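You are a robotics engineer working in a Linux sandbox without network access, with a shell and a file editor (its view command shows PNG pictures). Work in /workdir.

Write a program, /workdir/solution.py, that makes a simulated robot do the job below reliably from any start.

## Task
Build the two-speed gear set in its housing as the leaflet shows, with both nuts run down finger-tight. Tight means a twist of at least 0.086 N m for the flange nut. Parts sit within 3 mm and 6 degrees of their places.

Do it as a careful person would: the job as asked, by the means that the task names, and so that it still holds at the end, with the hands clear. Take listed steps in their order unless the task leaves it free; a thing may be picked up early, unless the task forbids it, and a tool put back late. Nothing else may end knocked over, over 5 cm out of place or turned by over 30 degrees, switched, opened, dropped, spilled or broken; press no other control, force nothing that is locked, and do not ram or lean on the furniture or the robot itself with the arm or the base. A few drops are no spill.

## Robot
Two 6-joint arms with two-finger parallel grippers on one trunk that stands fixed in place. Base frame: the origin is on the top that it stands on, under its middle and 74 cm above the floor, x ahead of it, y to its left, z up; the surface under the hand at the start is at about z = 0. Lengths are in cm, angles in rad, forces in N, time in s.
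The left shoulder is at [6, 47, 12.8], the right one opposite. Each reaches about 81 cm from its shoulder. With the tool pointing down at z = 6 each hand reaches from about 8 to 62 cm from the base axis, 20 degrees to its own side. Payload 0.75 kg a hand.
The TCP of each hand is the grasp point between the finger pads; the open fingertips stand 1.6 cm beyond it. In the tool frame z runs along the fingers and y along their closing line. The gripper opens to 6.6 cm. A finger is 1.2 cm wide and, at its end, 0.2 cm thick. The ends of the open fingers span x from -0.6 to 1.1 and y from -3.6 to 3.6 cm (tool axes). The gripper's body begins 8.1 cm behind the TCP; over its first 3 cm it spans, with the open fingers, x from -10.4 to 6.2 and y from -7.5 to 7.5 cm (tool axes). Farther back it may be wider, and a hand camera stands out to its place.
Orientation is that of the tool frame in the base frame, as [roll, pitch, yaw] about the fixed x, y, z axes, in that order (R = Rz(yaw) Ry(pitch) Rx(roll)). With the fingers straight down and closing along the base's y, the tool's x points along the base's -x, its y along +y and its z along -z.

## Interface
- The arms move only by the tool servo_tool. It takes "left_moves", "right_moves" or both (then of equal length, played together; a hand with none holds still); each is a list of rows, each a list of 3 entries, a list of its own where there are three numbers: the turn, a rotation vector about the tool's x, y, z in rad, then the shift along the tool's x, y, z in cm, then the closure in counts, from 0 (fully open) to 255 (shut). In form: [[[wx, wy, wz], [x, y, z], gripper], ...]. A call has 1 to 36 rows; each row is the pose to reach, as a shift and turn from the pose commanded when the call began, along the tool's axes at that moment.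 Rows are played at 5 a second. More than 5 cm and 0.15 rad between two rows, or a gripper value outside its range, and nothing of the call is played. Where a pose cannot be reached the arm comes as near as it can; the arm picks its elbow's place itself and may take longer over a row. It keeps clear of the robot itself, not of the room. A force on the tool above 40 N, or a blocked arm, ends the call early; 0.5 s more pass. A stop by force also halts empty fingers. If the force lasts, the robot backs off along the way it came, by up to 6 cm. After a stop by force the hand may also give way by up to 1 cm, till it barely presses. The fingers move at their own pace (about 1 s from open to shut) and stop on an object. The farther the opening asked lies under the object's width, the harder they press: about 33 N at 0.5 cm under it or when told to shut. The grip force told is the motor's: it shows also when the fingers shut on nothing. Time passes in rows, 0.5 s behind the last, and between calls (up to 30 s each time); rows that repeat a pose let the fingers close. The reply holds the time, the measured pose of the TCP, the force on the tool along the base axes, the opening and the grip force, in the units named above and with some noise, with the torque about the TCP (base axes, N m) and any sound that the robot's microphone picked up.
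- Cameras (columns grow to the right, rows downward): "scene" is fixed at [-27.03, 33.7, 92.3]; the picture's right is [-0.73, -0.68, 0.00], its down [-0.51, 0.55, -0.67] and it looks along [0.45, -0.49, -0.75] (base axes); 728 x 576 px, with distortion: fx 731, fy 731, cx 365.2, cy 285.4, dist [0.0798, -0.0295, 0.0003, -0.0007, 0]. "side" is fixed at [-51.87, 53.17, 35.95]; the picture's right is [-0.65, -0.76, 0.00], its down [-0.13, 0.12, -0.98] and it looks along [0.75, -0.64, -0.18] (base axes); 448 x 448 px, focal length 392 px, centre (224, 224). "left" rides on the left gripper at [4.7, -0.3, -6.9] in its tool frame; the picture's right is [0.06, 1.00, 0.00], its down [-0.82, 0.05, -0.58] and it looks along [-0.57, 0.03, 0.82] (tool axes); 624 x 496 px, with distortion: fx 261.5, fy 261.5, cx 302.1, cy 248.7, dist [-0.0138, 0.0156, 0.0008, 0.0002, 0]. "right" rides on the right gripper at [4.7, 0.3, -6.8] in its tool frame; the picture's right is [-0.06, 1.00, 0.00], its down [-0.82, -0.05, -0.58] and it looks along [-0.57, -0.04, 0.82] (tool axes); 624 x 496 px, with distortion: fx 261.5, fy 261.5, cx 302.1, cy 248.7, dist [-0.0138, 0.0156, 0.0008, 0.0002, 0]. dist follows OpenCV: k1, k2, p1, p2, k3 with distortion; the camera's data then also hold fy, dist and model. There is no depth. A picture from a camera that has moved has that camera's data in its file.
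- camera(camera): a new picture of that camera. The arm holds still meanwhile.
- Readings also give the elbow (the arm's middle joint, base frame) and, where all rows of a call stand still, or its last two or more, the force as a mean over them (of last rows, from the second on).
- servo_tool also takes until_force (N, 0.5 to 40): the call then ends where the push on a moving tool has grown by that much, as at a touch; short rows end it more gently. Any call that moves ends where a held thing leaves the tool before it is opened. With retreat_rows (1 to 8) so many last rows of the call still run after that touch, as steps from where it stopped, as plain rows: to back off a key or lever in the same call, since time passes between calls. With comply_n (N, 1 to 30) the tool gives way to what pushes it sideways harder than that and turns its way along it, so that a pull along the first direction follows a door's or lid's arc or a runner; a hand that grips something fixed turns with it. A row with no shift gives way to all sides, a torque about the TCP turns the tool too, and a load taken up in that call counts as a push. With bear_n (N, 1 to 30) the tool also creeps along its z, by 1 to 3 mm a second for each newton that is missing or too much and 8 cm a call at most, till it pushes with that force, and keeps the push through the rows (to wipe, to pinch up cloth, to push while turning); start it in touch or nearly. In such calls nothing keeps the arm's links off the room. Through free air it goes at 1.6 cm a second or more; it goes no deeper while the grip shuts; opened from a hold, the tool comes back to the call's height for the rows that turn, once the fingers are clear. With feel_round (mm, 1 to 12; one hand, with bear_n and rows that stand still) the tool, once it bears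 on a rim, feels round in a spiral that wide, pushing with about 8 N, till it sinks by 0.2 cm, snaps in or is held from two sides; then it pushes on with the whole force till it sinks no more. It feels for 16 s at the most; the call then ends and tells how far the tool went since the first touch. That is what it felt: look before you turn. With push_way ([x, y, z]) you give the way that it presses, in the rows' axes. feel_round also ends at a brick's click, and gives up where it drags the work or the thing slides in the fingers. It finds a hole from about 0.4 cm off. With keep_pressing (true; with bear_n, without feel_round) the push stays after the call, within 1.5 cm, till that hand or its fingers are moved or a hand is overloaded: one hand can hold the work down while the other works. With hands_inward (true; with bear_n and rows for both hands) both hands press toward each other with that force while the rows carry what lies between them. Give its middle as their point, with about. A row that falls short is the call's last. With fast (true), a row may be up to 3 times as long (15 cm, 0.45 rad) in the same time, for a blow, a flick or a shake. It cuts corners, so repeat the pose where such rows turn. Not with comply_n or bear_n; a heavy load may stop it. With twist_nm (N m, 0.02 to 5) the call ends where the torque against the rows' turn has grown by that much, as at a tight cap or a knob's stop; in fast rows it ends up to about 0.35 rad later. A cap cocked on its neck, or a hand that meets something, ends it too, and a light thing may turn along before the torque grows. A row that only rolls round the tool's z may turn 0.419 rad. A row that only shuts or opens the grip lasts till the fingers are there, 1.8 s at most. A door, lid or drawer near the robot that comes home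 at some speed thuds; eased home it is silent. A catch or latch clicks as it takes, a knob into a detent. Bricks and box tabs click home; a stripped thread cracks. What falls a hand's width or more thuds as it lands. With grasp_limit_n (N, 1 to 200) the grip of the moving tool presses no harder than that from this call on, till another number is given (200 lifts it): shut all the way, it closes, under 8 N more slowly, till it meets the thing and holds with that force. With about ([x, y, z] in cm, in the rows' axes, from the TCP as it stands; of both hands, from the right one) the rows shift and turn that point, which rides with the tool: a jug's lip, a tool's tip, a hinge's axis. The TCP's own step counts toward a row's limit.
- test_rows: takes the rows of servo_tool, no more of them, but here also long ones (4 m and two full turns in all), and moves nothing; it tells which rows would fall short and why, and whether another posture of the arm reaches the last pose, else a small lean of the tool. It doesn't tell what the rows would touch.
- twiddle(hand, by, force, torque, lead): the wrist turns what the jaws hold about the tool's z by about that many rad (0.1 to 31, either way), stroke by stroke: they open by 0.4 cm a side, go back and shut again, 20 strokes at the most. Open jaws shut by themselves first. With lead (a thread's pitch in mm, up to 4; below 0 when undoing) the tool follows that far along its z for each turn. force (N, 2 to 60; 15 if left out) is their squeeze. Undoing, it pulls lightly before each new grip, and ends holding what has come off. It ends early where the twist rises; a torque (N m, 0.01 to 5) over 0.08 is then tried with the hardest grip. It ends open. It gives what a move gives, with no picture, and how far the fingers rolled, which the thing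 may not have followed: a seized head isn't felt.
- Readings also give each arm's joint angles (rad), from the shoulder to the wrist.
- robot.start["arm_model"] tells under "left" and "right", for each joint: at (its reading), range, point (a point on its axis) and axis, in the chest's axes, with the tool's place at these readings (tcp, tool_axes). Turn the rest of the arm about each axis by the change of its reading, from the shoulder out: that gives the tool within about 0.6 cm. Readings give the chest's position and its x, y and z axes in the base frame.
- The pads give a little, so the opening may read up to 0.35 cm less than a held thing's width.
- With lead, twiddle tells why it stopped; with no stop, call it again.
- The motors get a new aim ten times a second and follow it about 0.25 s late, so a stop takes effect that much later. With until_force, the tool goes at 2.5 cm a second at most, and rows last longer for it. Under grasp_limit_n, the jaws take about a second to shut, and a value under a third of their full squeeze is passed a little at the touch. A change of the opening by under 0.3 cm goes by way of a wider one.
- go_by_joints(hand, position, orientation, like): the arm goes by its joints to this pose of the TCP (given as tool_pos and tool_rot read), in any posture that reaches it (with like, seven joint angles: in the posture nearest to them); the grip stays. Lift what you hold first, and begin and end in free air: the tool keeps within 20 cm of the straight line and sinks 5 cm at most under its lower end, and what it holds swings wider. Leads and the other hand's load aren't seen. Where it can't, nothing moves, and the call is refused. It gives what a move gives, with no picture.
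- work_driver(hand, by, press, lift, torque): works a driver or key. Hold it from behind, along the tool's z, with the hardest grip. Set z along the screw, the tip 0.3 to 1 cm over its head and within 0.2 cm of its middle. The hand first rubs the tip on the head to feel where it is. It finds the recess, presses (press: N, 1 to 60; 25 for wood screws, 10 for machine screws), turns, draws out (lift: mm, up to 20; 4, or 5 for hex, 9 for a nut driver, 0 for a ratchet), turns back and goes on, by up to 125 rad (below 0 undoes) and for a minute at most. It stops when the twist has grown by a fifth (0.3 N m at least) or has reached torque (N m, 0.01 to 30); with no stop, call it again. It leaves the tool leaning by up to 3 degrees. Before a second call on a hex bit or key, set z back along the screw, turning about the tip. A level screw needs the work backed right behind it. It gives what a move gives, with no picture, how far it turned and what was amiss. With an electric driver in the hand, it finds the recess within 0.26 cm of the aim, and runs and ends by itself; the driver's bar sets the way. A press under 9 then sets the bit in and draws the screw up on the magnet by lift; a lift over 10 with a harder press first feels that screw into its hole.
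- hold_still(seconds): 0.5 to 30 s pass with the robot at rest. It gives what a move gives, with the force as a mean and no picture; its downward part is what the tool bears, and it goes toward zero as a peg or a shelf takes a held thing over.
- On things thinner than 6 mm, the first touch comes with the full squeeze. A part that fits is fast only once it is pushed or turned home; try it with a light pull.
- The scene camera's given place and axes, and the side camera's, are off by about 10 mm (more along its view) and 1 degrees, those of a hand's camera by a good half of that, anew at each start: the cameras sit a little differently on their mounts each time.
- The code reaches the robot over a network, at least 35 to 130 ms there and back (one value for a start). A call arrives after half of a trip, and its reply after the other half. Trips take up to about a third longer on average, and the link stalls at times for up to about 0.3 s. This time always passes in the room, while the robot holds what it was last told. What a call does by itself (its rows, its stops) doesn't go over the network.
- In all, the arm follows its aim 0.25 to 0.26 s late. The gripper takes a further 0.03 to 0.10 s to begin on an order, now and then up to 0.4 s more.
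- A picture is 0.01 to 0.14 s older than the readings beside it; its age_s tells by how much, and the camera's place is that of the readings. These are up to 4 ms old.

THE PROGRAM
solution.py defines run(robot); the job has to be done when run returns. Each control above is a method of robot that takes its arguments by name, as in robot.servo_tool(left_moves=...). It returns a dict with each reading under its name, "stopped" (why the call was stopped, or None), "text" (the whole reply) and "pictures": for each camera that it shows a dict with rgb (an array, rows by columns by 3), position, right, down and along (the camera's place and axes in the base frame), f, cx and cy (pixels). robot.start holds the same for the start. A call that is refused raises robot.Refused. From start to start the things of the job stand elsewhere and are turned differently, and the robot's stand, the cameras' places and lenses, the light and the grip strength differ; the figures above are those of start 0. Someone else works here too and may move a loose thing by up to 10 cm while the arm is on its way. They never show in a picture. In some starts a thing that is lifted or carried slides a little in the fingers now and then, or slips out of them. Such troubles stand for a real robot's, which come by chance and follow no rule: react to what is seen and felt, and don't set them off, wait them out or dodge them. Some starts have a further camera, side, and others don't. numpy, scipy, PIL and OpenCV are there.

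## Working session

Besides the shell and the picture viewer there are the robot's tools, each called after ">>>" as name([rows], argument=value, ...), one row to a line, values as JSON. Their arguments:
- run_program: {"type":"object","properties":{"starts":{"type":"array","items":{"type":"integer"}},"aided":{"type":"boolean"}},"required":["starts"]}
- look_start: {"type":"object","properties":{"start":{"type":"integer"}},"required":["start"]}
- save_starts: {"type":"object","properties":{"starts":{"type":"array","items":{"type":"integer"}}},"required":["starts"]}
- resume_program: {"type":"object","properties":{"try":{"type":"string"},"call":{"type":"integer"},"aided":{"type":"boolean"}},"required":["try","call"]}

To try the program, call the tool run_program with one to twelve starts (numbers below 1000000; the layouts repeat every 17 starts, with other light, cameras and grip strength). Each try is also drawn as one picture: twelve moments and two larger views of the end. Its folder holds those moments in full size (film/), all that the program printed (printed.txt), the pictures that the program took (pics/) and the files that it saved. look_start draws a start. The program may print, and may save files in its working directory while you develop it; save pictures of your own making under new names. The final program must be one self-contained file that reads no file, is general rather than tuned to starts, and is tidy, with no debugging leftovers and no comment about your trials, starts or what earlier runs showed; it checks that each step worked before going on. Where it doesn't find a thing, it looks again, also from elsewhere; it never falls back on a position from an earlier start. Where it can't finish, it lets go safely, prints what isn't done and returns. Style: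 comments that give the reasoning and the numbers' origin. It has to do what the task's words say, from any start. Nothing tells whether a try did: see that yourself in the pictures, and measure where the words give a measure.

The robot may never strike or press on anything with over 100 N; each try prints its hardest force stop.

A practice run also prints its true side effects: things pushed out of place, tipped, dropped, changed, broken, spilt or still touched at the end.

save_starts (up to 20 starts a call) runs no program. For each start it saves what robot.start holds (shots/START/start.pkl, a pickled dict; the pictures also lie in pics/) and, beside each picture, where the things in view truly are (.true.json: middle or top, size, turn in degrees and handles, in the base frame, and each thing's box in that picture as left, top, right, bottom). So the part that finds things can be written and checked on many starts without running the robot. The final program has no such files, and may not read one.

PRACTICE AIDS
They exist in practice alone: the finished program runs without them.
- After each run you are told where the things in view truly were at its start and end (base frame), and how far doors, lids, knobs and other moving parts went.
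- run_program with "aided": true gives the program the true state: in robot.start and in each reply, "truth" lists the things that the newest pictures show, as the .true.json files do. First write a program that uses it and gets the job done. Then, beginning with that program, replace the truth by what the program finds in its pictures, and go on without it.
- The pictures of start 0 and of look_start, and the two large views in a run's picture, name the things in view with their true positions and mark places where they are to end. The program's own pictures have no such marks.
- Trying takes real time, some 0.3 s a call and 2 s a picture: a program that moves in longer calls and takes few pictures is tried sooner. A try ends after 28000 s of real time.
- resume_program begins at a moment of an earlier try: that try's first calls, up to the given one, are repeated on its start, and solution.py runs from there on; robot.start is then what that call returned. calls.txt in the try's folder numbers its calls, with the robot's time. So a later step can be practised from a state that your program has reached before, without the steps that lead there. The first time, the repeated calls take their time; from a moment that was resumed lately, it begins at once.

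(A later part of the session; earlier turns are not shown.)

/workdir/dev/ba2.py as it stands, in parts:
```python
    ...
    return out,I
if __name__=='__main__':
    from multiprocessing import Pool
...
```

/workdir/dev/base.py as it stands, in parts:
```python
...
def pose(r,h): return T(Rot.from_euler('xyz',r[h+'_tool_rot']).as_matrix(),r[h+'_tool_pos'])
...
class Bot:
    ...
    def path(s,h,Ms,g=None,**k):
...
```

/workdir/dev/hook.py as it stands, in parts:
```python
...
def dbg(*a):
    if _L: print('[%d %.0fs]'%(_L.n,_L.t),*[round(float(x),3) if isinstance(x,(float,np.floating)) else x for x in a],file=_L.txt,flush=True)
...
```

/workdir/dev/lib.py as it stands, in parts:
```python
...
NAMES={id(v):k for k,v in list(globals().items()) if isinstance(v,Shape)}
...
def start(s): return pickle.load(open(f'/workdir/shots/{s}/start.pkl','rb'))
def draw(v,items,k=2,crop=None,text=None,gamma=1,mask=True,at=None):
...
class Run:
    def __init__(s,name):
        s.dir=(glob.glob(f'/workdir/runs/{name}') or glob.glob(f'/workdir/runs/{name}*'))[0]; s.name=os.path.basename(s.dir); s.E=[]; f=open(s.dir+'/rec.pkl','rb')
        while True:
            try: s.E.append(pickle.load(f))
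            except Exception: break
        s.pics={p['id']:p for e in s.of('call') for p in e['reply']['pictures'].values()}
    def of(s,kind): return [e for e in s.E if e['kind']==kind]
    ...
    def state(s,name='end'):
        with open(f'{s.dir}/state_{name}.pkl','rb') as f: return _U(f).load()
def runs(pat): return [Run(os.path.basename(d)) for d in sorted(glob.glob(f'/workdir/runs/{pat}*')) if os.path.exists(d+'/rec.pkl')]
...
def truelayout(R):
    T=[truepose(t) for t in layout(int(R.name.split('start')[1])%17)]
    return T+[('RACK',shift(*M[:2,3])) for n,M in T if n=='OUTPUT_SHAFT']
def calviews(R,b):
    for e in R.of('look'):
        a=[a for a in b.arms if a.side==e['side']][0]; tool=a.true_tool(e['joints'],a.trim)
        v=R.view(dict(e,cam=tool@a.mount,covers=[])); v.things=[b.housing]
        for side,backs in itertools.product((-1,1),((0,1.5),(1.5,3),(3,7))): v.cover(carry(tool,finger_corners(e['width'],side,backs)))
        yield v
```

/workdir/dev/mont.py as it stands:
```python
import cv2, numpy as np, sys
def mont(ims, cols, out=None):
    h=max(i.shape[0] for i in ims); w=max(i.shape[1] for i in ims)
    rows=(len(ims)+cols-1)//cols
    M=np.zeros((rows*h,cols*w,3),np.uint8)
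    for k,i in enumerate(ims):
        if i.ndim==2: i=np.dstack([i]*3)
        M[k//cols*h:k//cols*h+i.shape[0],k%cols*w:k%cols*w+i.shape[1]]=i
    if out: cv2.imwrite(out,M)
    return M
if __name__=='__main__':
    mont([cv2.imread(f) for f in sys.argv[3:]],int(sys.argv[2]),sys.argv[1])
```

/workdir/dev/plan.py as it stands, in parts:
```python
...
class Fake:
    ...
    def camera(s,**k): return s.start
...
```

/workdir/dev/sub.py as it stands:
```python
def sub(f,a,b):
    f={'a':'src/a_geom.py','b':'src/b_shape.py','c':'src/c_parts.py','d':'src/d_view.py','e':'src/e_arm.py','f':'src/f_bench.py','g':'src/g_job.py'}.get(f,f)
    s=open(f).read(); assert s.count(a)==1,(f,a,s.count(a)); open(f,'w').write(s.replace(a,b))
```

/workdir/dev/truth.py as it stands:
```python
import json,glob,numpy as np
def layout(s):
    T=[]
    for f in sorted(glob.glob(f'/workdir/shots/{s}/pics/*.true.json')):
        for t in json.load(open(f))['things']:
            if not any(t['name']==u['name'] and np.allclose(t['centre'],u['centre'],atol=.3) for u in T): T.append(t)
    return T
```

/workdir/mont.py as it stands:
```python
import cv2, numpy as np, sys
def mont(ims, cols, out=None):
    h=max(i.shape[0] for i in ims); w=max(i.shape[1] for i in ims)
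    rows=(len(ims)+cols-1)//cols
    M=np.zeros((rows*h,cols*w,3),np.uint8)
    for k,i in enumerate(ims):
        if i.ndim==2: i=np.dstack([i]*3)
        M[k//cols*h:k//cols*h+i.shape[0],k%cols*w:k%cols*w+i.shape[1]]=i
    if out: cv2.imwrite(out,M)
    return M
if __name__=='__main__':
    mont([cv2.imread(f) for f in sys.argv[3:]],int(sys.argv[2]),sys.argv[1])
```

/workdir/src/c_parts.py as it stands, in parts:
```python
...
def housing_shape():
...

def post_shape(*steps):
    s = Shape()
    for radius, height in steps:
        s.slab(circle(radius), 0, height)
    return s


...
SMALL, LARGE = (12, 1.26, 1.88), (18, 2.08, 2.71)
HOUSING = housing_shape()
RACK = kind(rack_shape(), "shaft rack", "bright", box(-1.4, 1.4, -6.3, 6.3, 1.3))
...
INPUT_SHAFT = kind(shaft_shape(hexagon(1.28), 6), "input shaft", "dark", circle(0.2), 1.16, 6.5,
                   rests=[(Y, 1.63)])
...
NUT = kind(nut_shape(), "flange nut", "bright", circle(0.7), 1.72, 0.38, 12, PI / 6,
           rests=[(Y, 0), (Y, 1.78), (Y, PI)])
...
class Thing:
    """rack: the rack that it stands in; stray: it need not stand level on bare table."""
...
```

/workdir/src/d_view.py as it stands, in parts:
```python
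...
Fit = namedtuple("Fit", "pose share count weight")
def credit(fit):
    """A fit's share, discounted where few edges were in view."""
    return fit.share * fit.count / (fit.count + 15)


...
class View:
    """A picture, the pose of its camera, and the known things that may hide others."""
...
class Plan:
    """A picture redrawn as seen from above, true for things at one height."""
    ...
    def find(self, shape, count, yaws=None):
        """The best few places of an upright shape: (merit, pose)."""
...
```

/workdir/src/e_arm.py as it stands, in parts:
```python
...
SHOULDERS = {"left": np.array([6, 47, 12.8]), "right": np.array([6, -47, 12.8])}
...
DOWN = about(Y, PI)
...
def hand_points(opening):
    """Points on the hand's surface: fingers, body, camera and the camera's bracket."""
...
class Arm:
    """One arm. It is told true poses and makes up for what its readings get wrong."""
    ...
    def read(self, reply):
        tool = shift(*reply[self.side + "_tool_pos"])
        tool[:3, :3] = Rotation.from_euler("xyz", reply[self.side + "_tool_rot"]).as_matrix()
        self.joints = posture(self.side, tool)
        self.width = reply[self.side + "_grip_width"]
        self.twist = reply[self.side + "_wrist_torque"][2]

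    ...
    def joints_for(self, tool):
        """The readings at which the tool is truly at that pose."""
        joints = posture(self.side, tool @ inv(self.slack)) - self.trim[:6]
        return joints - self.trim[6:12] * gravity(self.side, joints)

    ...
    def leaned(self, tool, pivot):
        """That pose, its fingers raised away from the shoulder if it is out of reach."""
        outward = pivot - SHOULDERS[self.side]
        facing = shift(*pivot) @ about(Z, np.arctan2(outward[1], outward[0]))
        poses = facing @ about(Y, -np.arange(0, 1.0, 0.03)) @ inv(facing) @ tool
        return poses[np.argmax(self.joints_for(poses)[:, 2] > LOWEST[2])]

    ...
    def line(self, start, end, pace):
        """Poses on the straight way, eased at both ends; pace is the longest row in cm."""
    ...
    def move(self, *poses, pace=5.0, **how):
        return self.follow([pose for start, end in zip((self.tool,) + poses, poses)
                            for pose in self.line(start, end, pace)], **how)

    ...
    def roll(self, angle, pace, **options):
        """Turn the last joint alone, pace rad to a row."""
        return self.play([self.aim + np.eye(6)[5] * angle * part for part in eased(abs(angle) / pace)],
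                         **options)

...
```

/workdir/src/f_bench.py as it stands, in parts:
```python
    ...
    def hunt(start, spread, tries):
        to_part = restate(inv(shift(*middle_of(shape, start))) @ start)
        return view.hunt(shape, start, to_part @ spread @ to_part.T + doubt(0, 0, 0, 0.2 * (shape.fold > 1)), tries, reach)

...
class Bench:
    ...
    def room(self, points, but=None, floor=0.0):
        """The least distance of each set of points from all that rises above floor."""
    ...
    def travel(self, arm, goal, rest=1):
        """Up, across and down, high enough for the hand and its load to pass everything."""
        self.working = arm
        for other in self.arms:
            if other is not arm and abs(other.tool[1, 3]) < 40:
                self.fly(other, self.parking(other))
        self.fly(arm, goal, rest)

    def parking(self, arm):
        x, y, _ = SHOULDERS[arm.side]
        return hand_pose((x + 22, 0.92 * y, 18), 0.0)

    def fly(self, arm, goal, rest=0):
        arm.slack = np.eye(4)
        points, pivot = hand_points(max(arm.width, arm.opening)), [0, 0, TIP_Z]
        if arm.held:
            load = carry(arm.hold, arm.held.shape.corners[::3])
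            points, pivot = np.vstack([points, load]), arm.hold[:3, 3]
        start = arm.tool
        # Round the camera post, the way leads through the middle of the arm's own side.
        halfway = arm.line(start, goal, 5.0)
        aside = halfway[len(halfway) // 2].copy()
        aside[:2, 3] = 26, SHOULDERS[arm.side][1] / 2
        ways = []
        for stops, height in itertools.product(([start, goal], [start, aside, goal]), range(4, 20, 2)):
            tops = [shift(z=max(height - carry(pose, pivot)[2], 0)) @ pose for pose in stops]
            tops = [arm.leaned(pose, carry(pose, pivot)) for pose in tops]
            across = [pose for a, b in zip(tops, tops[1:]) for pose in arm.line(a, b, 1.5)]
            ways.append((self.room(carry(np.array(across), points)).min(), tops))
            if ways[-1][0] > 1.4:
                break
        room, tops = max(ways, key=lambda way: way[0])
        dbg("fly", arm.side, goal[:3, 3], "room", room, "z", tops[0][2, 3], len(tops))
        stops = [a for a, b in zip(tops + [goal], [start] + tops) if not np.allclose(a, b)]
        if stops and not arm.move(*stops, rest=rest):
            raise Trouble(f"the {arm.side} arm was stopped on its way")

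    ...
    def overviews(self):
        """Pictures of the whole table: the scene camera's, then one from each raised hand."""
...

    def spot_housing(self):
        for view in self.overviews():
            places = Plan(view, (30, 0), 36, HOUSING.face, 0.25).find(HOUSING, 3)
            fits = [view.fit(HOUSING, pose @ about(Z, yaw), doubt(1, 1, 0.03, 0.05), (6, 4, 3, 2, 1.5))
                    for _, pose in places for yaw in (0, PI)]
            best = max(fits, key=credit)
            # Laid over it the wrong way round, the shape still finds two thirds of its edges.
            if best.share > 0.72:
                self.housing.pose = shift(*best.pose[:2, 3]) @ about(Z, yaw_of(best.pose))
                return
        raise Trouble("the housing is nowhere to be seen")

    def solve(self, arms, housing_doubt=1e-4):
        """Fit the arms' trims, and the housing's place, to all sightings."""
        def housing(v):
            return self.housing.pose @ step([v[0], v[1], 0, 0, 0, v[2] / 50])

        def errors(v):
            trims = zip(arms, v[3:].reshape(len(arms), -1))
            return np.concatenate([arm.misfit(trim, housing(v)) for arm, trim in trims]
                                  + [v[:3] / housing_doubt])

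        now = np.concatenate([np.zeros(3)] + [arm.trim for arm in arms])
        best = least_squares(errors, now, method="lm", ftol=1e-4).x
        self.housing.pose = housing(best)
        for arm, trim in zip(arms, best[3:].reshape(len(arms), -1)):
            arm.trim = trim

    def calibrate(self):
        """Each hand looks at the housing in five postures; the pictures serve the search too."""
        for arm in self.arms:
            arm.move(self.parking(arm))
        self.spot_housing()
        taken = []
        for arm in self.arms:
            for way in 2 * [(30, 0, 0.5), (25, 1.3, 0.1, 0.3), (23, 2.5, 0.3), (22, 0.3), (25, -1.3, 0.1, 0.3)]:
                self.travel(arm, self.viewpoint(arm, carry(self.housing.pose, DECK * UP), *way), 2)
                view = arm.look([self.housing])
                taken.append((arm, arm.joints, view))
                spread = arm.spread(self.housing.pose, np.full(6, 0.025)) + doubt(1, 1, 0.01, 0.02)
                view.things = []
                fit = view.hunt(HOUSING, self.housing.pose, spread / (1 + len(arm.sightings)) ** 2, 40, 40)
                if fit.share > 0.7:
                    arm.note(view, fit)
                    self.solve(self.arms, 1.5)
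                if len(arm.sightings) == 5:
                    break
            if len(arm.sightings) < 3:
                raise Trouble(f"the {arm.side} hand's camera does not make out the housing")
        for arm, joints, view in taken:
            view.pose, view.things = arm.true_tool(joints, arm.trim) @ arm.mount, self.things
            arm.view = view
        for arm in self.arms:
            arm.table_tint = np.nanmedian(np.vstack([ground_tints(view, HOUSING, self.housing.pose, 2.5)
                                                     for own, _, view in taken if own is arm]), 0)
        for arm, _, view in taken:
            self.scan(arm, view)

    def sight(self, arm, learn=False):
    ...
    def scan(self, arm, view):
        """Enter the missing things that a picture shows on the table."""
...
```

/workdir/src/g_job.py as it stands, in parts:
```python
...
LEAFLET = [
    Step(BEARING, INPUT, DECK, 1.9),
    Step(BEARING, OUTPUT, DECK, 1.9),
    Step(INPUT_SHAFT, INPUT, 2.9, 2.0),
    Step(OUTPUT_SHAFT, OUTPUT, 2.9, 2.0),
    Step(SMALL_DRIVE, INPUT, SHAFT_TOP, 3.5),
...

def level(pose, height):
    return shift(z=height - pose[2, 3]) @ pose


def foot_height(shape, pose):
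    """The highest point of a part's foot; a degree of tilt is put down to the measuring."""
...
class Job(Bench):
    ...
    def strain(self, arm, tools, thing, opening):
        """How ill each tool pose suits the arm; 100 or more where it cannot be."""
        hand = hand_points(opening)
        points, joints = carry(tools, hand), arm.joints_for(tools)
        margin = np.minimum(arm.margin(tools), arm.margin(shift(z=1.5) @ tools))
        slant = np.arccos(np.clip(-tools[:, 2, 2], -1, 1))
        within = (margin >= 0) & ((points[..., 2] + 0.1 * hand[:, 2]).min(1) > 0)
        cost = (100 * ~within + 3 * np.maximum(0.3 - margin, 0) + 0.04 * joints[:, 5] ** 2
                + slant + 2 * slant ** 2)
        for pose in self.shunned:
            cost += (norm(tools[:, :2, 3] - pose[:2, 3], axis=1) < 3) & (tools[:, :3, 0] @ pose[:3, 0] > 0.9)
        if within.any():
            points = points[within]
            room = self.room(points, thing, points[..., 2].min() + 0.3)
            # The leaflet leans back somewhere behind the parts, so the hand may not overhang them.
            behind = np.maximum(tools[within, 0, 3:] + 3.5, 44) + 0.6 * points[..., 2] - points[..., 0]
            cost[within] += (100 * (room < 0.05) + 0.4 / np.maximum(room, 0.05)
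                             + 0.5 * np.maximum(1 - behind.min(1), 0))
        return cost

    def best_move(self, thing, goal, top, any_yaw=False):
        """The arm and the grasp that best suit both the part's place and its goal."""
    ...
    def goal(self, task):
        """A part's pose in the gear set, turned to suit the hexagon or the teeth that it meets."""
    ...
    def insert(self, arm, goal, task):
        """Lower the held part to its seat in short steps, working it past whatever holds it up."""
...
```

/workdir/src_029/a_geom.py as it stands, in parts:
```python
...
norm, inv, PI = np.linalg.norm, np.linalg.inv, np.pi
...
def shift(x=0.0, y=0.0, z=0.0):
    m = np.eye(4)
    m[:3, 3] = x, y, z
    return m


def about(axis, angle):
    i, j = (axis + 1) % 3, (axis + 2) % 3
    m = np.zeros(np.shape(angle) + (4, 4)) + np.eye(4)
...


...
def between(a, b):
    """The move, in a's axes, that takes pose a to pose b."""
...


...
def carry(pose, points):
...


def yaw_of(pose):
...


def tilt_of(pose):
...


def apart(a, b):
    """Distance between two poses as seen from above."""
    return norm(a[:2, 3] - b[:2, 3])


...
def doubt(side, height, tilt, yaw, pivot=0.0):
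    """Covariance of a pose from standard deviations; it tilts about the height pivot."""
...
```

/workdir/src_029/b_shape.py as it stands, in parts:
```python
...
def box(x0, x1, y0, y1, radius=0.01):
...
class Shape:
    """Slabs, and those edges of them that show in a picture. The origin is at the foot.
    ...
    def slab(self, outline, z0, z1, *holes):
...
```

```bash
cd /workdir && cp -r src src_031 && sed -i 's/\bLEAFLET\b/STEPS/g' src/g_job.py dev/plan.py && python - <<'E'
exec(open('dev/sub.py').read())
sub('c','''def post_shape(*steps):''','''def leaflet_shape():
    """An A3 board that leans back along x by 0.55 rad; as an obstacle it is a flight of stairs."""
    s = Shape()
    rise = np.array([np.sin(0.55), 0, np.cos(0.55)])
    corners = [up * rise + [0, y, 0.2] for up, y in ((0, -21), (0, 21), (29.7, 21), (29.7, -21))]
    for a, b in zip(corners, np.roll(corners, 1, 0)):
        s.line(a, b, 40)
    stairs = np.outer([0, 2, 4, 7, 10, 14, 18, 23, 30], rise)
    for low, high in zip(stairs, stairs[1:]):
        s.slab(box(low[0], high[0] + 2, -21.5, 21.5), 0, high[2])
    return s


def post_shape(*steps):''')
sub('c','HOUSING = housing_shape()','HOUSING, LEAFLET = housing_shape(), leaflet_shape()')
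sub('f','''    def spot_housing(self):
        for view in self.overviews():''','''    def spot_housing(self):
        """Find the housing roughly; gives the picture, and the housing's pose in its camera."""
        for view in self.overviews():''')
sub('f','''@ about(Z, yaw_of(best.pose))
                return
''','''@ about(Z, yaw_of(best.pose))
                return view, inv(view.pose) @ best.pose
''')
sub('f','''    def solve(self, arms,''','''    def spot_leaflet(self, views):
        """The leaflet stands behind the work and faces the robot; the hands must keep off it."""
        for view in views:
            fit = view.hunt(LEAFLET, shift(51), np.diag(np.square([5, 14, 0.3, 0.01, 0.03, 0.12])), 60, 60)
            dbg("leaflet", fit.share, fit.count, fit.pose[:3, 3], yaw_of(fit.pose))
            if fit.share * fit.count > 0.6 * len(LEAFLET.points):
                self.posts.append(Thing(LEAFLET, fit.pose))
                return

    def solve(self, arms,''')
sub('f','''        self.spot_housing()
''','''        overview, seen = self.spot_housing()
''')
sub('f','''        for arm, _, view in taken:
            self.scan(arm, view)
''','''        overview.pose = self.housing.pose @ inv(seen)
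        self.spot_leaflet([overview] + [view for _, _, view in taken])
        for arm, _, view in taken:
            self.scan(arm, view)
''')
E
cat > dev/leaf.py <<'E'
import sys; sys.path.insert(0,'/workdir/dev')
exec(open('/workdir/dev/lib.py').read())
ims=[]
for R in runs('02[6-9]')+runs('03'):
    try: j=R.state(0)
    except Exception as e: continue
    n=[p for p in R.pics if 'scene' in p]
    if not n: continue
    F=[e for e in R.of('fit') if e['view']==n[0] and e['shape']=='HOUSING']; e=max(F,key=lambda e:credit(Fit(*e['fit'])))
    v=R.view(e); v.pose=j.housing.pose@inv(e['fit'][0])@v.pose
    o=[]
    t=time.time()
    for k,view in enumerate([v]+list(itertools.islice(calviews(R,j),10))):
        fit = view.hunt(LEAFLET, shift(51), np.diag(np.square([5, 14, 0.3, 0.01, 0.03, 0.12])), 60, 60)
        if k==0 or fit.share*fit.count>40: o.append('%d: %.2f/%d %s %.2f'%(k,fit.share,fit.count,fit.pose[:3,3].round(1),yaw_of(fit.pose)))
        if k==0: ims.append(cv2.resize(draw(view,[(LEAFLET,fit.pose)],1,text=R.name),(364,288)))
    print(R.name,between(e['cam'],v.pose).round(2),*o,'%.1fs'%(time.time()-t),flush=True)
mont(ims[-12:],4,'/workdir/v/a.png')
E
timeout 550 python dev/leaf.py
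```

```text
026_start34 [-0.49 -0.86  1.46  0.01 -0.01  0.01] 0: 0.97/76 [54.  -6.2  0.5] 0.10 6: 1.00/47 [54.7 -5.3 -0.1] 0.10 10: 1.00/44 [54.  -6.3  0.3] 0.10 8.2s
026_start36 [ 0.14 -0.38  2.33 -0.02  0.01  0.01] 0: 1.00/76 [47.3 -2.7  0.6] -0.02 6: 1.00/48 [47.9 -1.7 -0.2] -0.01 5.7s
026_start39 [ 0.33 -0.62  1.76  0.01 -0.    0.02] 0: 0.53/40 [44.4  1.9 -0. ] -0.18 2: 0.98/48 [55.8  9.5  0. ] -0.09 6: 1.00/46 [55.5  9.9  0.2] -0.09 6.4s
026_start41 [-0.07  0.66 -0.49  0.01  0.    0.01] 0: 1.00/50 [50.7 -9.7  0.2] 0.03 10: 1.00/42 [50.6 -9.4  0.4] 0.02 5.3s
027_start4 [ 1.17 -0.69 -2.56  0.01  0.01 -0.02] 0: 0.99/81 [55.  -0.4  0.4] 0.01 6.1s
027_start6 [ 0.49 -0.46  0.26  0.01 -0.01  0.01] 0: 1.00/88 [55.7 -4.6  0.5] 0.02 6.3s
028_start4 [ 1.2  -0.69 -2.56  0.01  0.01 -0.02] 0: 0.99/81 [55.  -0.4  0.4] 0.01 6.5s
028_start6 [ 0.49 -0.47  0.26  0.01 -0.01  0.01] 0: 1.00/88 [55.7 -4.6  0.5] 0.02 6.5s
029_start4 [ 1.16 -0.7  -2.57  0.01  0.01 -0.02] 0: 0.99/81 [54.9 -0.4  0.4] 0.01 6.3s
029_start6 [ 0.51 -0.44  0.26  0.01 -0.01  0.01] 0: 1.00/88 [55.7 -4.6  0.5] 0.02 6.6s
030_start59 [ 0.66  0.16  1.23 -0.    0.01  0.  ] 0: 1.00/90 [ 53.5 -22.4   0.4] -0.16 7.0s
030_start60 [ 0.87 -0.52 -1.1   0.   -0.03 -0.  ] 0: 1.00/51 [56.   8.2  0.2] -0.04 6: 1.00/43 [56.   8.2  0.2] -0.03 6.5s
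030_start61 [ 1.16 -0.59 -0.69  0.    0.    0.01] 0: 0.97/92 [52.8  3.9  0.5] -0.01 6.9s
030_start62 [ 0.78  1.58 -0.19 -0.02 -0.   -0.  ] 0: 1.00/47 [54.8  8.9  0.3] 0.01 6.4s
031_start63 [-0.57 -0.28  1.87  0.02  0.    0.01] 0: 0.99/90 [52.5  1.1  0.2] -0.13 1: 0.98/46 [52.9  0.7  0. ] -0.13 6.5s
031_start64 [-0.33  0.56  0.14  0.    0.   -0.02] 0: 1.00/50 [54.1  4.2  0.3] 0.04 5.9s
031_start65 [0.57 2.19 0.01 0.   0.01 0.01] 0: 1.00/52 [55.1 -7.1  0.4] -0.13 6: 1.00/45 [55.3 -6.9  0.1] -0.12 6.7s
031_start66 [-0.27 -1.48 -0.15  0.   -0.    0.01] 0: 1.00/91 [54.7  4.7  0.5] -0.03 6.3s
```

```bash
cd /workdir && python - <<'E'
exec(open('dev/sub.py').read())
sub('c','''def leaflet_shape():
    """An A3 board that leans back along x by 0.55 rad; as an obstacle it is a flight of stairs."""
    s = Shape()''','''def leaflet_shapes():
    """The outline of an A3 board that leans back by 0.55 rad, and stairs that enclose it."""
    outline, stairs = Shape(), Shape()''')
sub('c','''        s.line(a, b, 40)
    stairs = np.outer([0, 2, 4, 7, 10, 14, 18, 23, 30], rise)
    for low, high in zip(stairs, stairs[1:]):
        s.slab(box(low[0], high[0] + 2, -21.5, 21.5), 0, high[2])
    return s
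''','''        outline.line(a, b, 40)
    marks = np.outer([0, 2, 4, 7, 10, 14, 18, 23, 30], rise)
    for low, high in zip(marks, marks[1:]):
        stairs.slab(box(low[0], high[0] + 2, -21.5, 21.5), 0, high[2])
    return outline, stairs
''')
sub('c','HOUSING, LEAFLET = housing_shape(), leaflet_shape()','HOUSING = housing_shape()\nLEAFLET, LEAFLET_BULK = leaflet_shapes()')
sub('f','Thing(LEAFLET, fit.pose)','Thing(LEAFLET_BULK, fit.pose)')
E
timeout 550 python dev/leaf.py
```

```text
026_start34 [-0.49 -0.86  1.46  0.01 -0.01  0.01] 0: 1.00/139 [53.9 -6.2  0.8] 0.10 2: 1.00/101 [53.8 -6.3  0.6] 0.10 4: 0.76/71 [61.2 -9.1 -1.4] -0.04 6: 0.93/94 [54.8 -5.3 -0.1] 0.10 10: 0.97/107 [54.1 -6.1  0.3] 0.09 12.1s
026_start36 [ 0.14 -0.38  2.33 -0.02  0.01  0.01] 0: 1.00/140 [47.2 -2.7  0.8] -0.02 1: 1.00/52 [47.9 -3.2 -0.1] -0.02 2: 0.85/122 [47.7 -2.3  0.4] -0.04 4: 1.00/53 [48.  -3.1 -0.1] -0.02 6: 0.90/102 [46.8 -2.7  0.8] -0.04 10: 1.00/89 [47.1 -2.5  0.6] -0.01 10.0s
026_start39 [ 0.33 -0.62  1.76  0.01 -0.    0.02] 0: 0.90/113 [55.6  9.7  0.1] -0.08 1: 1.00/43 [55.7  9.5  0.1] -0.10 2: 0.87/140 [55.6  9.1  1.2] -0.05 6: 0.69/107 [55.3  7.5  1.1] -0.02 10: 1.00/83 [55.2  9.9  0.5] -0.10 12.6s
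026_start41 [-0.07  0.66 -0.49  0.01  0.    0.01] 0: 1.00/119 [50.7 -9.7  0.3] 0.03 1: 0.98/60 [ 51.  -10.3  -0. ] 0.03 2: 0.99/102 [50.3 -9.8  0.5] 0.03 4: 1.00/53 [ 51.1 -10.2   0. ] 0.02 10: 0.90/129 [50.9 -9.7  0.3] 0.04 9.6s
027_start4 [ 1.17 -0.69 -2.56  0.01  0.01 -0.02] 0: 1.00/142 [54.8 -0.5  0.8] 0.00 1: 1.00/78 [54.5  0.3  0.7] -0.02 2: 1.00/85 [54.6 -0.5  0.6] 0.01 4: 1.00/48 [55.4 -0.7  0.1] 0.00 10: 1.00/106 [54.4 -0.   0.6] 0.01 10.0s
027_start6 [ 0.49 -0.46  0.26  0.01 -0.01  0.01] 0: 1.00/156 [55.6 -4.6  0.7] 0.02 2: 1.00/96 [55.4 -4.8  0.6] 0.02 4: 1.00/56 [56.3 -4.9  0.2] 0.02 6: 0.83/94 [55.6 -4.6  0.6] 0.00 9: 1.00/42 [56.  -4.4  0.1] 0.02 10: 1.00/84 [55.4 -4.5  0.5] 0.02 10.4s
028_start4 [ 1.2  -0.69 -2.56  0.01  0.01 -0.02] 0: 1.00/142 [54.8 -0.5  0.8] 0.00 1: 1.00/78 [54.6  0.5  0.7] -0.01 2: 1.00/85 [54.6 -0.5  0.6] 0.01 4: 1.00/48 [55.4 -0.8  0.1] 0.00 10: 1.00/107 [54.4  0.   0.6] 0.01 9.8s
028_start6 [ 0.49 -0.47  0.26  0.01 -0.01  0.01] 0: 1.00/156 [55.6 -4.6  0.7] 0.02 2: 1.00/97 [55.4 -4.8  0.6] 0.02 4: 1.00/56 [56.3 -4.9  0.2] 0.02 6: 0.86/98 [57.2 -2.1 -0.7] -0.02 10: 1.00/84 [55.4 -4.4  0.5] 0.02 10.7s
029_start4 [ 1.16 -0.7  -2.57  0.01  0.01 -0.02] 0: 1.00/142 [54.8 -0.5  0.8] 0.00 1: 1.00/79 [54.5  0.4  0.7] -0.01 2: 1.00/85 [54.5 -0.6  0.6] 0.01 4: 1.00/48 [55.3 -0.8  0.1] 0.00 10: 1.00/107 [54.4 -0.1  0.6] 0.01 11.2s
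029_start6 [ 0.51 -0.44  0.26  0.01 -0.01  0.01] 0: 1.00/156 [55.6 -4.6  0.7] 0.02 2: 1.00/97 [55.4 -4.8  0.6] 0.02 4: 1.00/57 [56.2 -4.9  0.2] 0.02 6: 0.84/94 [55.6 -4.6  0.6] 0.01 9: 1.00/41 [56.  -4.5  0.2] 0.03 10: 1.00/84 [55.3 -4.4  0.5] 0.02 10.8s
030_start59 [ 0.66  0.16  1.23 -0.    0.01  0.  ] 0: 1.00/160 [ 53.5 -22.4   0.6] -0.16 2: 1.00/90 [ 53.6 -22.5   0.4] -0.16 10: 1.00/92 [ 53.2 -22.    0.6] -0.17 10.8s
030_start60 [ 0.87 -0.52 -1.1   0.   -0.03 -0.  ] 0: 1.00/113 [56.   8.2  0.2] -0.04 2: 1.00/100 [55.3  7.8  0.8] -0.03 4: 1.00/45 [56.2  8.1  0.2] -0.04 6: 1.00/80 [56.   8.2  0.2] -0.03 10: 1.00/86 [55.5  8.2  0.6] -0.04 11.0s
030_start61 [ 1.16 -0.59 -0.69  0.    0.    0.01] 0: 0.97/160 [52.6  3.8  0.9] -0.02 1: 0.99/72 [53.2  3.5  0.1] -0.02 2: 1.00/102 [52.3  3.7  0.6] -0.01 4: 1.00/48 [53.2  3.6  0.1] -0.02 6: 0.89/80 [53.   2.2  0.9] 0.06 10: 1.00/96 [52.5  4.1  0.5] -0.01 10.6s
030_start62 [ 0.78  1.58 -0.19 -0.02 -0.   -0.  ] 0: 1.00/88 [54.8  8.9  0.3] 0.01 1: 1.00/71 [55.2  8.5  0.1] 0.00 2: 0.87/101 [55.1 10.4  0.1] -0.07 4: 1.00/44 [55.1  8.6  0.2] 0.01 6: 0.62/93 [57.   8.4  0.1] 0.15 10: 1.00/86 [54.4  8.9  0.4] 0.01 10.9s
031_start63 [-0.57 -0.28  1.87  0.02  0.    0.01] 0: 1.00/160 [52.5  1.4  0.9] -0.13 1: 0.85/88 [52.7  2.6  0.9] -0.20 2: 1.00/98 [52.1  1.   0.6] -0.12 4: 1.00/52 [52.9  0.9  0.1] -0.13 10: 0.97/101 [54.   0.3  0.2] -0.11 10.8s
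031_start64 [-0.33  0.56  0.14  0.    0.   -0.02] 0: 1.00/111 [54.1  4.2  0.3] 0.04 1: 1.00/79 [53.7  4.9  0.6] 0.03 2: 1.00/100 [53.6  4.   0.6] 0.05 10: 1.00/101 [53.6  4.5  0.7] 0.04 11.0s
031_start65 [0.57 2.19 0.01 0.   0.01 0.01] 0: 0.98/108 [55.1 -7.1  0.3] -0.13 1: 0.82/83 [55.9 -9.2  0.3] -0.06 2: 1.00/109 [54.7 -7.3  0.7] -0.12 4: 1.00/58 [55.4 -7.5  0.2] -0.12 6: 1.00/90 [54.6 -7.8  0.6] -0.11 10: 1.00/104 [55.  -7.   0.4] -0.13 11.0s
031_start66 [-0.27 -1.48 -0.15  0.   -0.    0.01] 0: 1.00/160 [54.6  4.7  0.8] -0.04 1: 1.00/71 [54.6  5.2  0.5] -0.05 2: 1.00/104 [54.4  4.3  0.8] -0.03 4: 1.00/46 [55.   4.6  0.1] -0.03 6: 1.00/74 [55.1  5.1  0.1] -0.03 10: 0.96/95 [54.5  4.9  0.7] -0.03 10.9s
```

View /workdir/v/a.png

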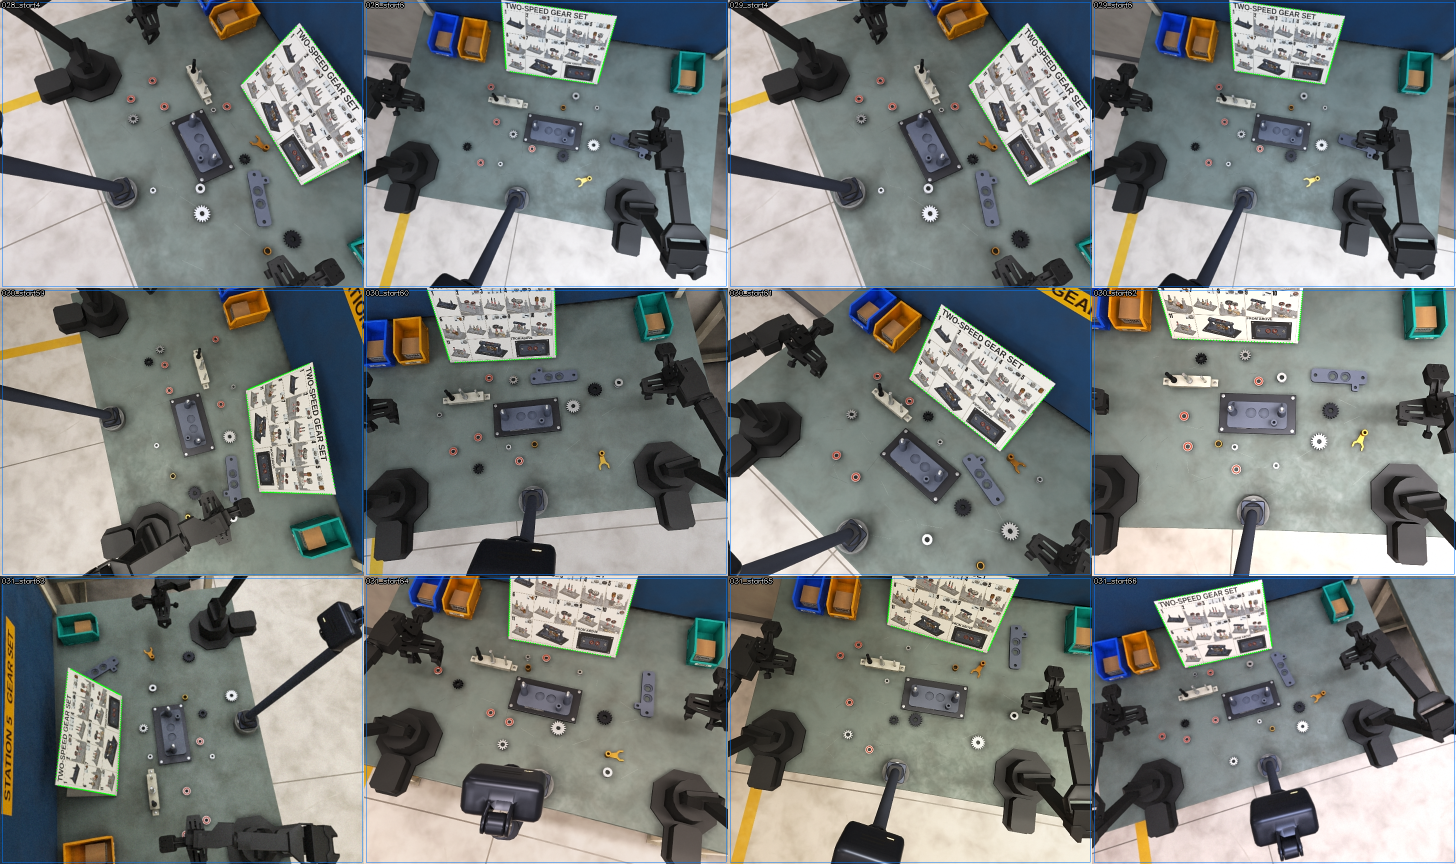

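```bash
cd /workdir && python - <<'E'
exec(open('dev/sub.py').read())
sub('f','''            if fit.share * fit.count > 0.6 * len(LEAFLET.points):
                self.posts.append(Thing(LEAFLET_BULK, fit.pose))
''','''            if fit.share > 0.87 and fit.count > 70:
                self.posts.append(Thing(LEAFLET_BULK, on_table(fit.pose)))
''')
sub('f','self.housing.pose = shift(*best.pose[:2, 3]) @ about(Z, yaw_of(best.pose))','self.housing.pose = on_table(best.pose)')
sub('a','''def apart(a, b):''','''def on_table(pose):
    return shift(*pose[:2, 3]) @ about(Z, yaw_of(pose))


def level(pose, height):
    return shift(z=height - pose[2, 3]) @ pose


def apart(a, b):''')
sub('g','''def level(pose, height):
    return shift(z=height - pose[2, 3]) @ pose


''','')
sub('f','''        # Round the camera post, the way leads through the middle of the arm's own side.
        halfway = arm.line(start, goal, 5.0)
        aside = halfway[len(halfway) // 2].copy()
        aside[:2, 3] = 26, SHOULDERS[arm.side][1] / 2
        ways = []
        for stops, height in itertools.product(([start, goal], [start, aside, goal]), range(4, 20, 2)):
''','''        # Round the camera post or the leaflet, the way leads through the arm's own side.
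        direct = arm.line(start, goal, 5.0)
        middle = direct[len(direct) // 2]
        routes = [[start, goal]] + [[start, shift(*(x, y * SHOULDERS[arm.side][1]) - middle[:2, 3]) @ middle, goal]
                                    for x, y in ((26, 0.5), (34, 0.8))]
        # Bins 8 cm high stand along the back of the table.
        lowest = 10 if max(start[0, 3], goal[0, 3]) > 46 else 4
        ways = []
        for stops, height in itertools.product(routes, range(lowest, 20, 2)):
''')
sub('g','''            # The leaflet leans back somewhere behind the parts, so the hand may not overhang them.
            behind = np.maximum(tools[within, 0, 3:] + 3.5, 44) + 0.6 * points[..., 2] - points[..., 0]
            cost[within] += (100 * (room < 0.05) + 0.4 / np.maximum(room, 0.05)
                             + 0.5 * np.maximum(1 - behind.min(1), 0))
''','''            cost[within] += 100 * (room < 0.05) + 0.4 / np.maximum(room, 0.05)
''')
E
cat > dev/plan.py <<'E'
import sys; sys.path.insert(0,'/workdir/dev')
exec(open('/workdir/dev/lib.py').read())
class Fake:
    def __init__(s,k): s.start=start(k)
    def hold_still(s,**k): return s.start
    def camera(s,**k): return s.start
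def fakejob(k):
    j=Job(Fake(k)); v=View(j.robot.start['pictures']['scene']); H=max([v.fit(HOUSING, pose @ about(Z, yaw), doubt(1, 1, 0.03, 0.05), (6, 4, 3, 2, 1.5)) for _, pose in Plan(v, (29, -2), 16, HOUSING.face, 0.25).find(HOUSING, 1,[-PI/2]) for yaw in (0,)],key=credit).pose; x,y=H[:2,3]; j.housing.pose=shift(round((x-1)/5)*5+1,round(y/5)*5)@about(Z,-PI/2)
    v.pose=j.housing.pose@inv(H)@v.pose
    fit = v.hunt(LEAFLET, shift(51), np.diag(np.square([5, 14, 0.3, 0.01, 0.03, 0.12])), 60, 60); j.posts.append(Thing(LEAFLET_BULK,on_table(fit.pose))); j.lf=fit
    class R: name='start%d'%k
    j.loose=[Thing(globals()[n],M) for n,M in truelayout(R)]
    return j
if __name__=='__main__':
  LOG=[]
  def dbg(*a): LOG.append(a)
  def mv(s,*poses,**k): s.joints=s.joints_for(poses[-1]); return True
  Arm.move=mv
  for k in range(17):
    j=fakejob(k); o=[]
    for a in j.arms: a.move(j.parking(a))
    for task in STEPS:
        c=[t for t in j.loose if t.shape is task.shape]
        if not c: continue
        m=min((j.best_move(t,j.goal(task),task.top,any_yaw=task.shape in (NUT,INPUT_SHAFT)) for t in c),key=lambda m:m.cost)
        a=m.arm; th=m.thing; a.opening=a.width=6.6; del LOG[:]
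        above = shift(z=4 + 0.5 * th.shape.radius) @ th.pose @ m.grasp @ shift(-1)
        j.travel(a,a.leaned(above,th.pose[:3,3])); a.move(th.pose@m.grasp)
        P=j.posts; L=j.loose; j.posts=P[-1:]; j.loose=[]; H=j.housing; B=j.built; j.housing=P[-1]; j.built=[]; lr=j.room(carry(a.tool,hand_points(6.6))); j.posts=P; j.loose=L; j.housing=H; j.built=B
        a.move(shift(z=2.2)@a.tool); a.held=th; a.hold=inv(m.grasp); a.opening=0; a.width=th.shape.width; j.loose.remove(th)
        above=level(m.goal,task.top+1.5); j.travel(a,a.leaned(above@m.grasp,above[:3,3])); a.held=None
        a.move(shift(z=th.shape.height-th.shape.grip_height+1.5)@m.goal@m.grasp)
        fl=['(%.1f z%.0f n%d)'%(l[4],l[6],l[7]) for l in LOG if l[0]=='fly' and (l[4]<1.4 or l[7]>2)]
        if m.cost>1.5 or fl or lr<3: o.append('%s:%s%.1f/%.2f'%(NAMES[id(task.shape)][:4].lower(),m.arm.side[0],m.cost,tilt_of(m.grasp@DOWN))+(str(m.thing.pose[:2,3].round().astype(int)) if m.cost>50 else '')+''.join(fl)+(' L%.1f'%lr if lr<3 else ''))
        if task.shape is not NUT: th.pose=m.goal; j.built.append(th)
        else: j.loose.append(th)
    print(k,j.housing.pose[:2,3],'%.2f'%j.lf.share,j.lf.pose[:2,3].round(),*o,flush=True)
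E
time python dev/plan.py
```

```text
0 [ 31. -10.] 0.86 [52. -5.] outp:l2.3/0.45 smal:l1.8/0.30 coll:r0.5/0.00 L2.6 rail:r2.1/0.45 smal:l5.1/0.45 bear:r0.9/0.15 L1.8 bear:r2.4/0.45
1 [26.  5.] 1.00 [49.  5.] bear:l0.7/0.00 L1.0 nut:l1.1/0.00 L1.4 nut:l1.1/0.00 L1.4
2 [ 26. -10.] 1.00 [48. -3.] bear:l1.8/0.30 outp:l2.0/0.30 smal:r1.1/0.15 L1.7 rail:r1.5/0.30 smal:l2.5/0.30 bear:l2.1/0.30
3 [26.  5.] 1.00 [52.  7.] smal:l0.5/0.00 L2.2
4 [26.  5.] 1.00 [50. -1.] smal:r1.0/0.15 L2.7 fork:l102.4/0.00[51 -6] L-1.3 bear:l1.0/0.00 L0.6
5 [31.  0.] 0.78 [55. 10.] nut:l102.6/0.00[ 45 -10] nut:r0.8/0.00 L3.0
6 [ 31. -10.] 1.00 [56. -5.] bear:l2.4/0.30 outp:l2.3/0.45 smal:l1.7/0.30 coll:r0.5/0.00 L2.6 rail:r2.1/0.45 bear:l2.5/0.45
7 [26. -5.] 1.00 [ 50. -10.] larg:r0.4/0.00 L2.5 nut:r102.6/0.00[30 21]
8 [ 26. -10.] 0.91 [ 51. -22.] outp:l2.0/0.30 larg:r0.5/0.00 L2.3 fork:r1.8/0.30 rail:r2.0/0.45 smal:l2.6/0.30 plat:r0.4/0.00 L2.8 bear:l2.1/0.30 nut:l102.6/0.00[52  1] L1.9 nut:r102.6/0.00[52  1] L0.8
9 [31.  0.] 0.79 [56.  7.] plat:r0.5/0.00 L3.0 bear:l0.5/0.00 L2.3 nut:r102.6/0.00[35 33]
10 [31.  0.] 0.84 [52.  4.] smal:l0.5/0.00 L1.4 fork:r1.6/0.15 L1.2 bear:l1.0/0.15 L2.1 nut:l101.6/0.00[42  0] nut:r101.7/0.00[42  0]
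11 [31.  0.] 0.97 [55.  8.] smal:l0.5/0.00 L1.5 smal:l1.8/0.30 L1.9
12 [31.  0.] 1.00 [52.  1.] larg:r0.6/0.00(1.3 z20 n3) smal:r0.7/0.00 L2.7 plat:r0.3/0.00(1.9 z18 n3) L2.5 nut:r102.6/0.00[41  8]
13 [31.  5.] 0.96 [53.  4.] bear:l0.7/0.00 L2.2 nut:l102.6/0.00[45 -5]
14 [ 31. -10.] 0.96 [55. -7.] bear:r0.9/0.15(-0.6 z18 n3)(1.0 z6 n2) bear:l2.4/0.30 outp:l2.3/0.45 fork:r0.7/0.00 L0.9 rail:r2.1/0.45 smal:l4.9/0.45 plat:r0.7/0.00 L1.7 bear:l2.4/0.45 nut:r102.6/0.00[35 10]
15 [31.  0.] 1.00 [54.  4.] coll:r1.1/0.15 L2.0 bear:l0.9/0.15 L1.1 nut:l1.2/0.00 L0.1 nut:r102.6/0.00[50 22]
16 [31.  0.] 1.00 [53.  2.] coll:r0.6/0.00 L2.6 smal:l1.2/0.00 L1.9 plat:r0.4/0.00 L2.9 nut:r102.6/0.00[20 13]
real	3m5.377s
user	3m5.329s
sys	0m7.030s
```

```bash
cd /workdir && grep -h " fly " runs/03[01]*/dbg.txt | awk '{for(i=1;i<=NF;i++) if($i=="room" && $(i+1)<1.3) print}' | cut -c1-120; grep -h -m3 "STEP" runs/031_start65/dbg.txt; grep -h found runs/031_start65/dbg.txt | grep bear; python - <<'E'
import sys; sys.path.insert(0,'/workdir/dev')
exec(open('/workdir/dev/lib.py').read())
print(Run('029_start4').state(0).housing.pose[:2,3])
E
```

```text
[485 850s] fly right [ 28.   -43.24  18.  ] room -0.798 z 19.691 3
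[151 262s] fly right [  4.06 -11.9    7.37] room 1.277 z 18.029 3
[44 102s] fly right [ 6.4  12.68  7.02] room -0.548 z 17.813 3
[43 99s] STEP ball bearing right 0.98 pitch 0.15 place 60.097
[60 125s] STEP ball bearing left 2.334 pitch 0.3 place -59.903
[77 152s] STEP input shaft left 1.309 pitch 0.3 place -74.903
[34 81s] found bearing plate [ 56.74 -38.95  -0.01] 0.913
[41 95s] found ball bearing [41.52 29.92 -0.2 ] 0.917
[41 95s] found ball bearing [23.2  22.67 -0.26] 0.941
[41 95s] found ball bearing [47.22 23.58 -0.26] 0.969
[41 95s] found ball bearing [ 6.41 11.76 -0.22] 0.922
[31.155  5.005]
```

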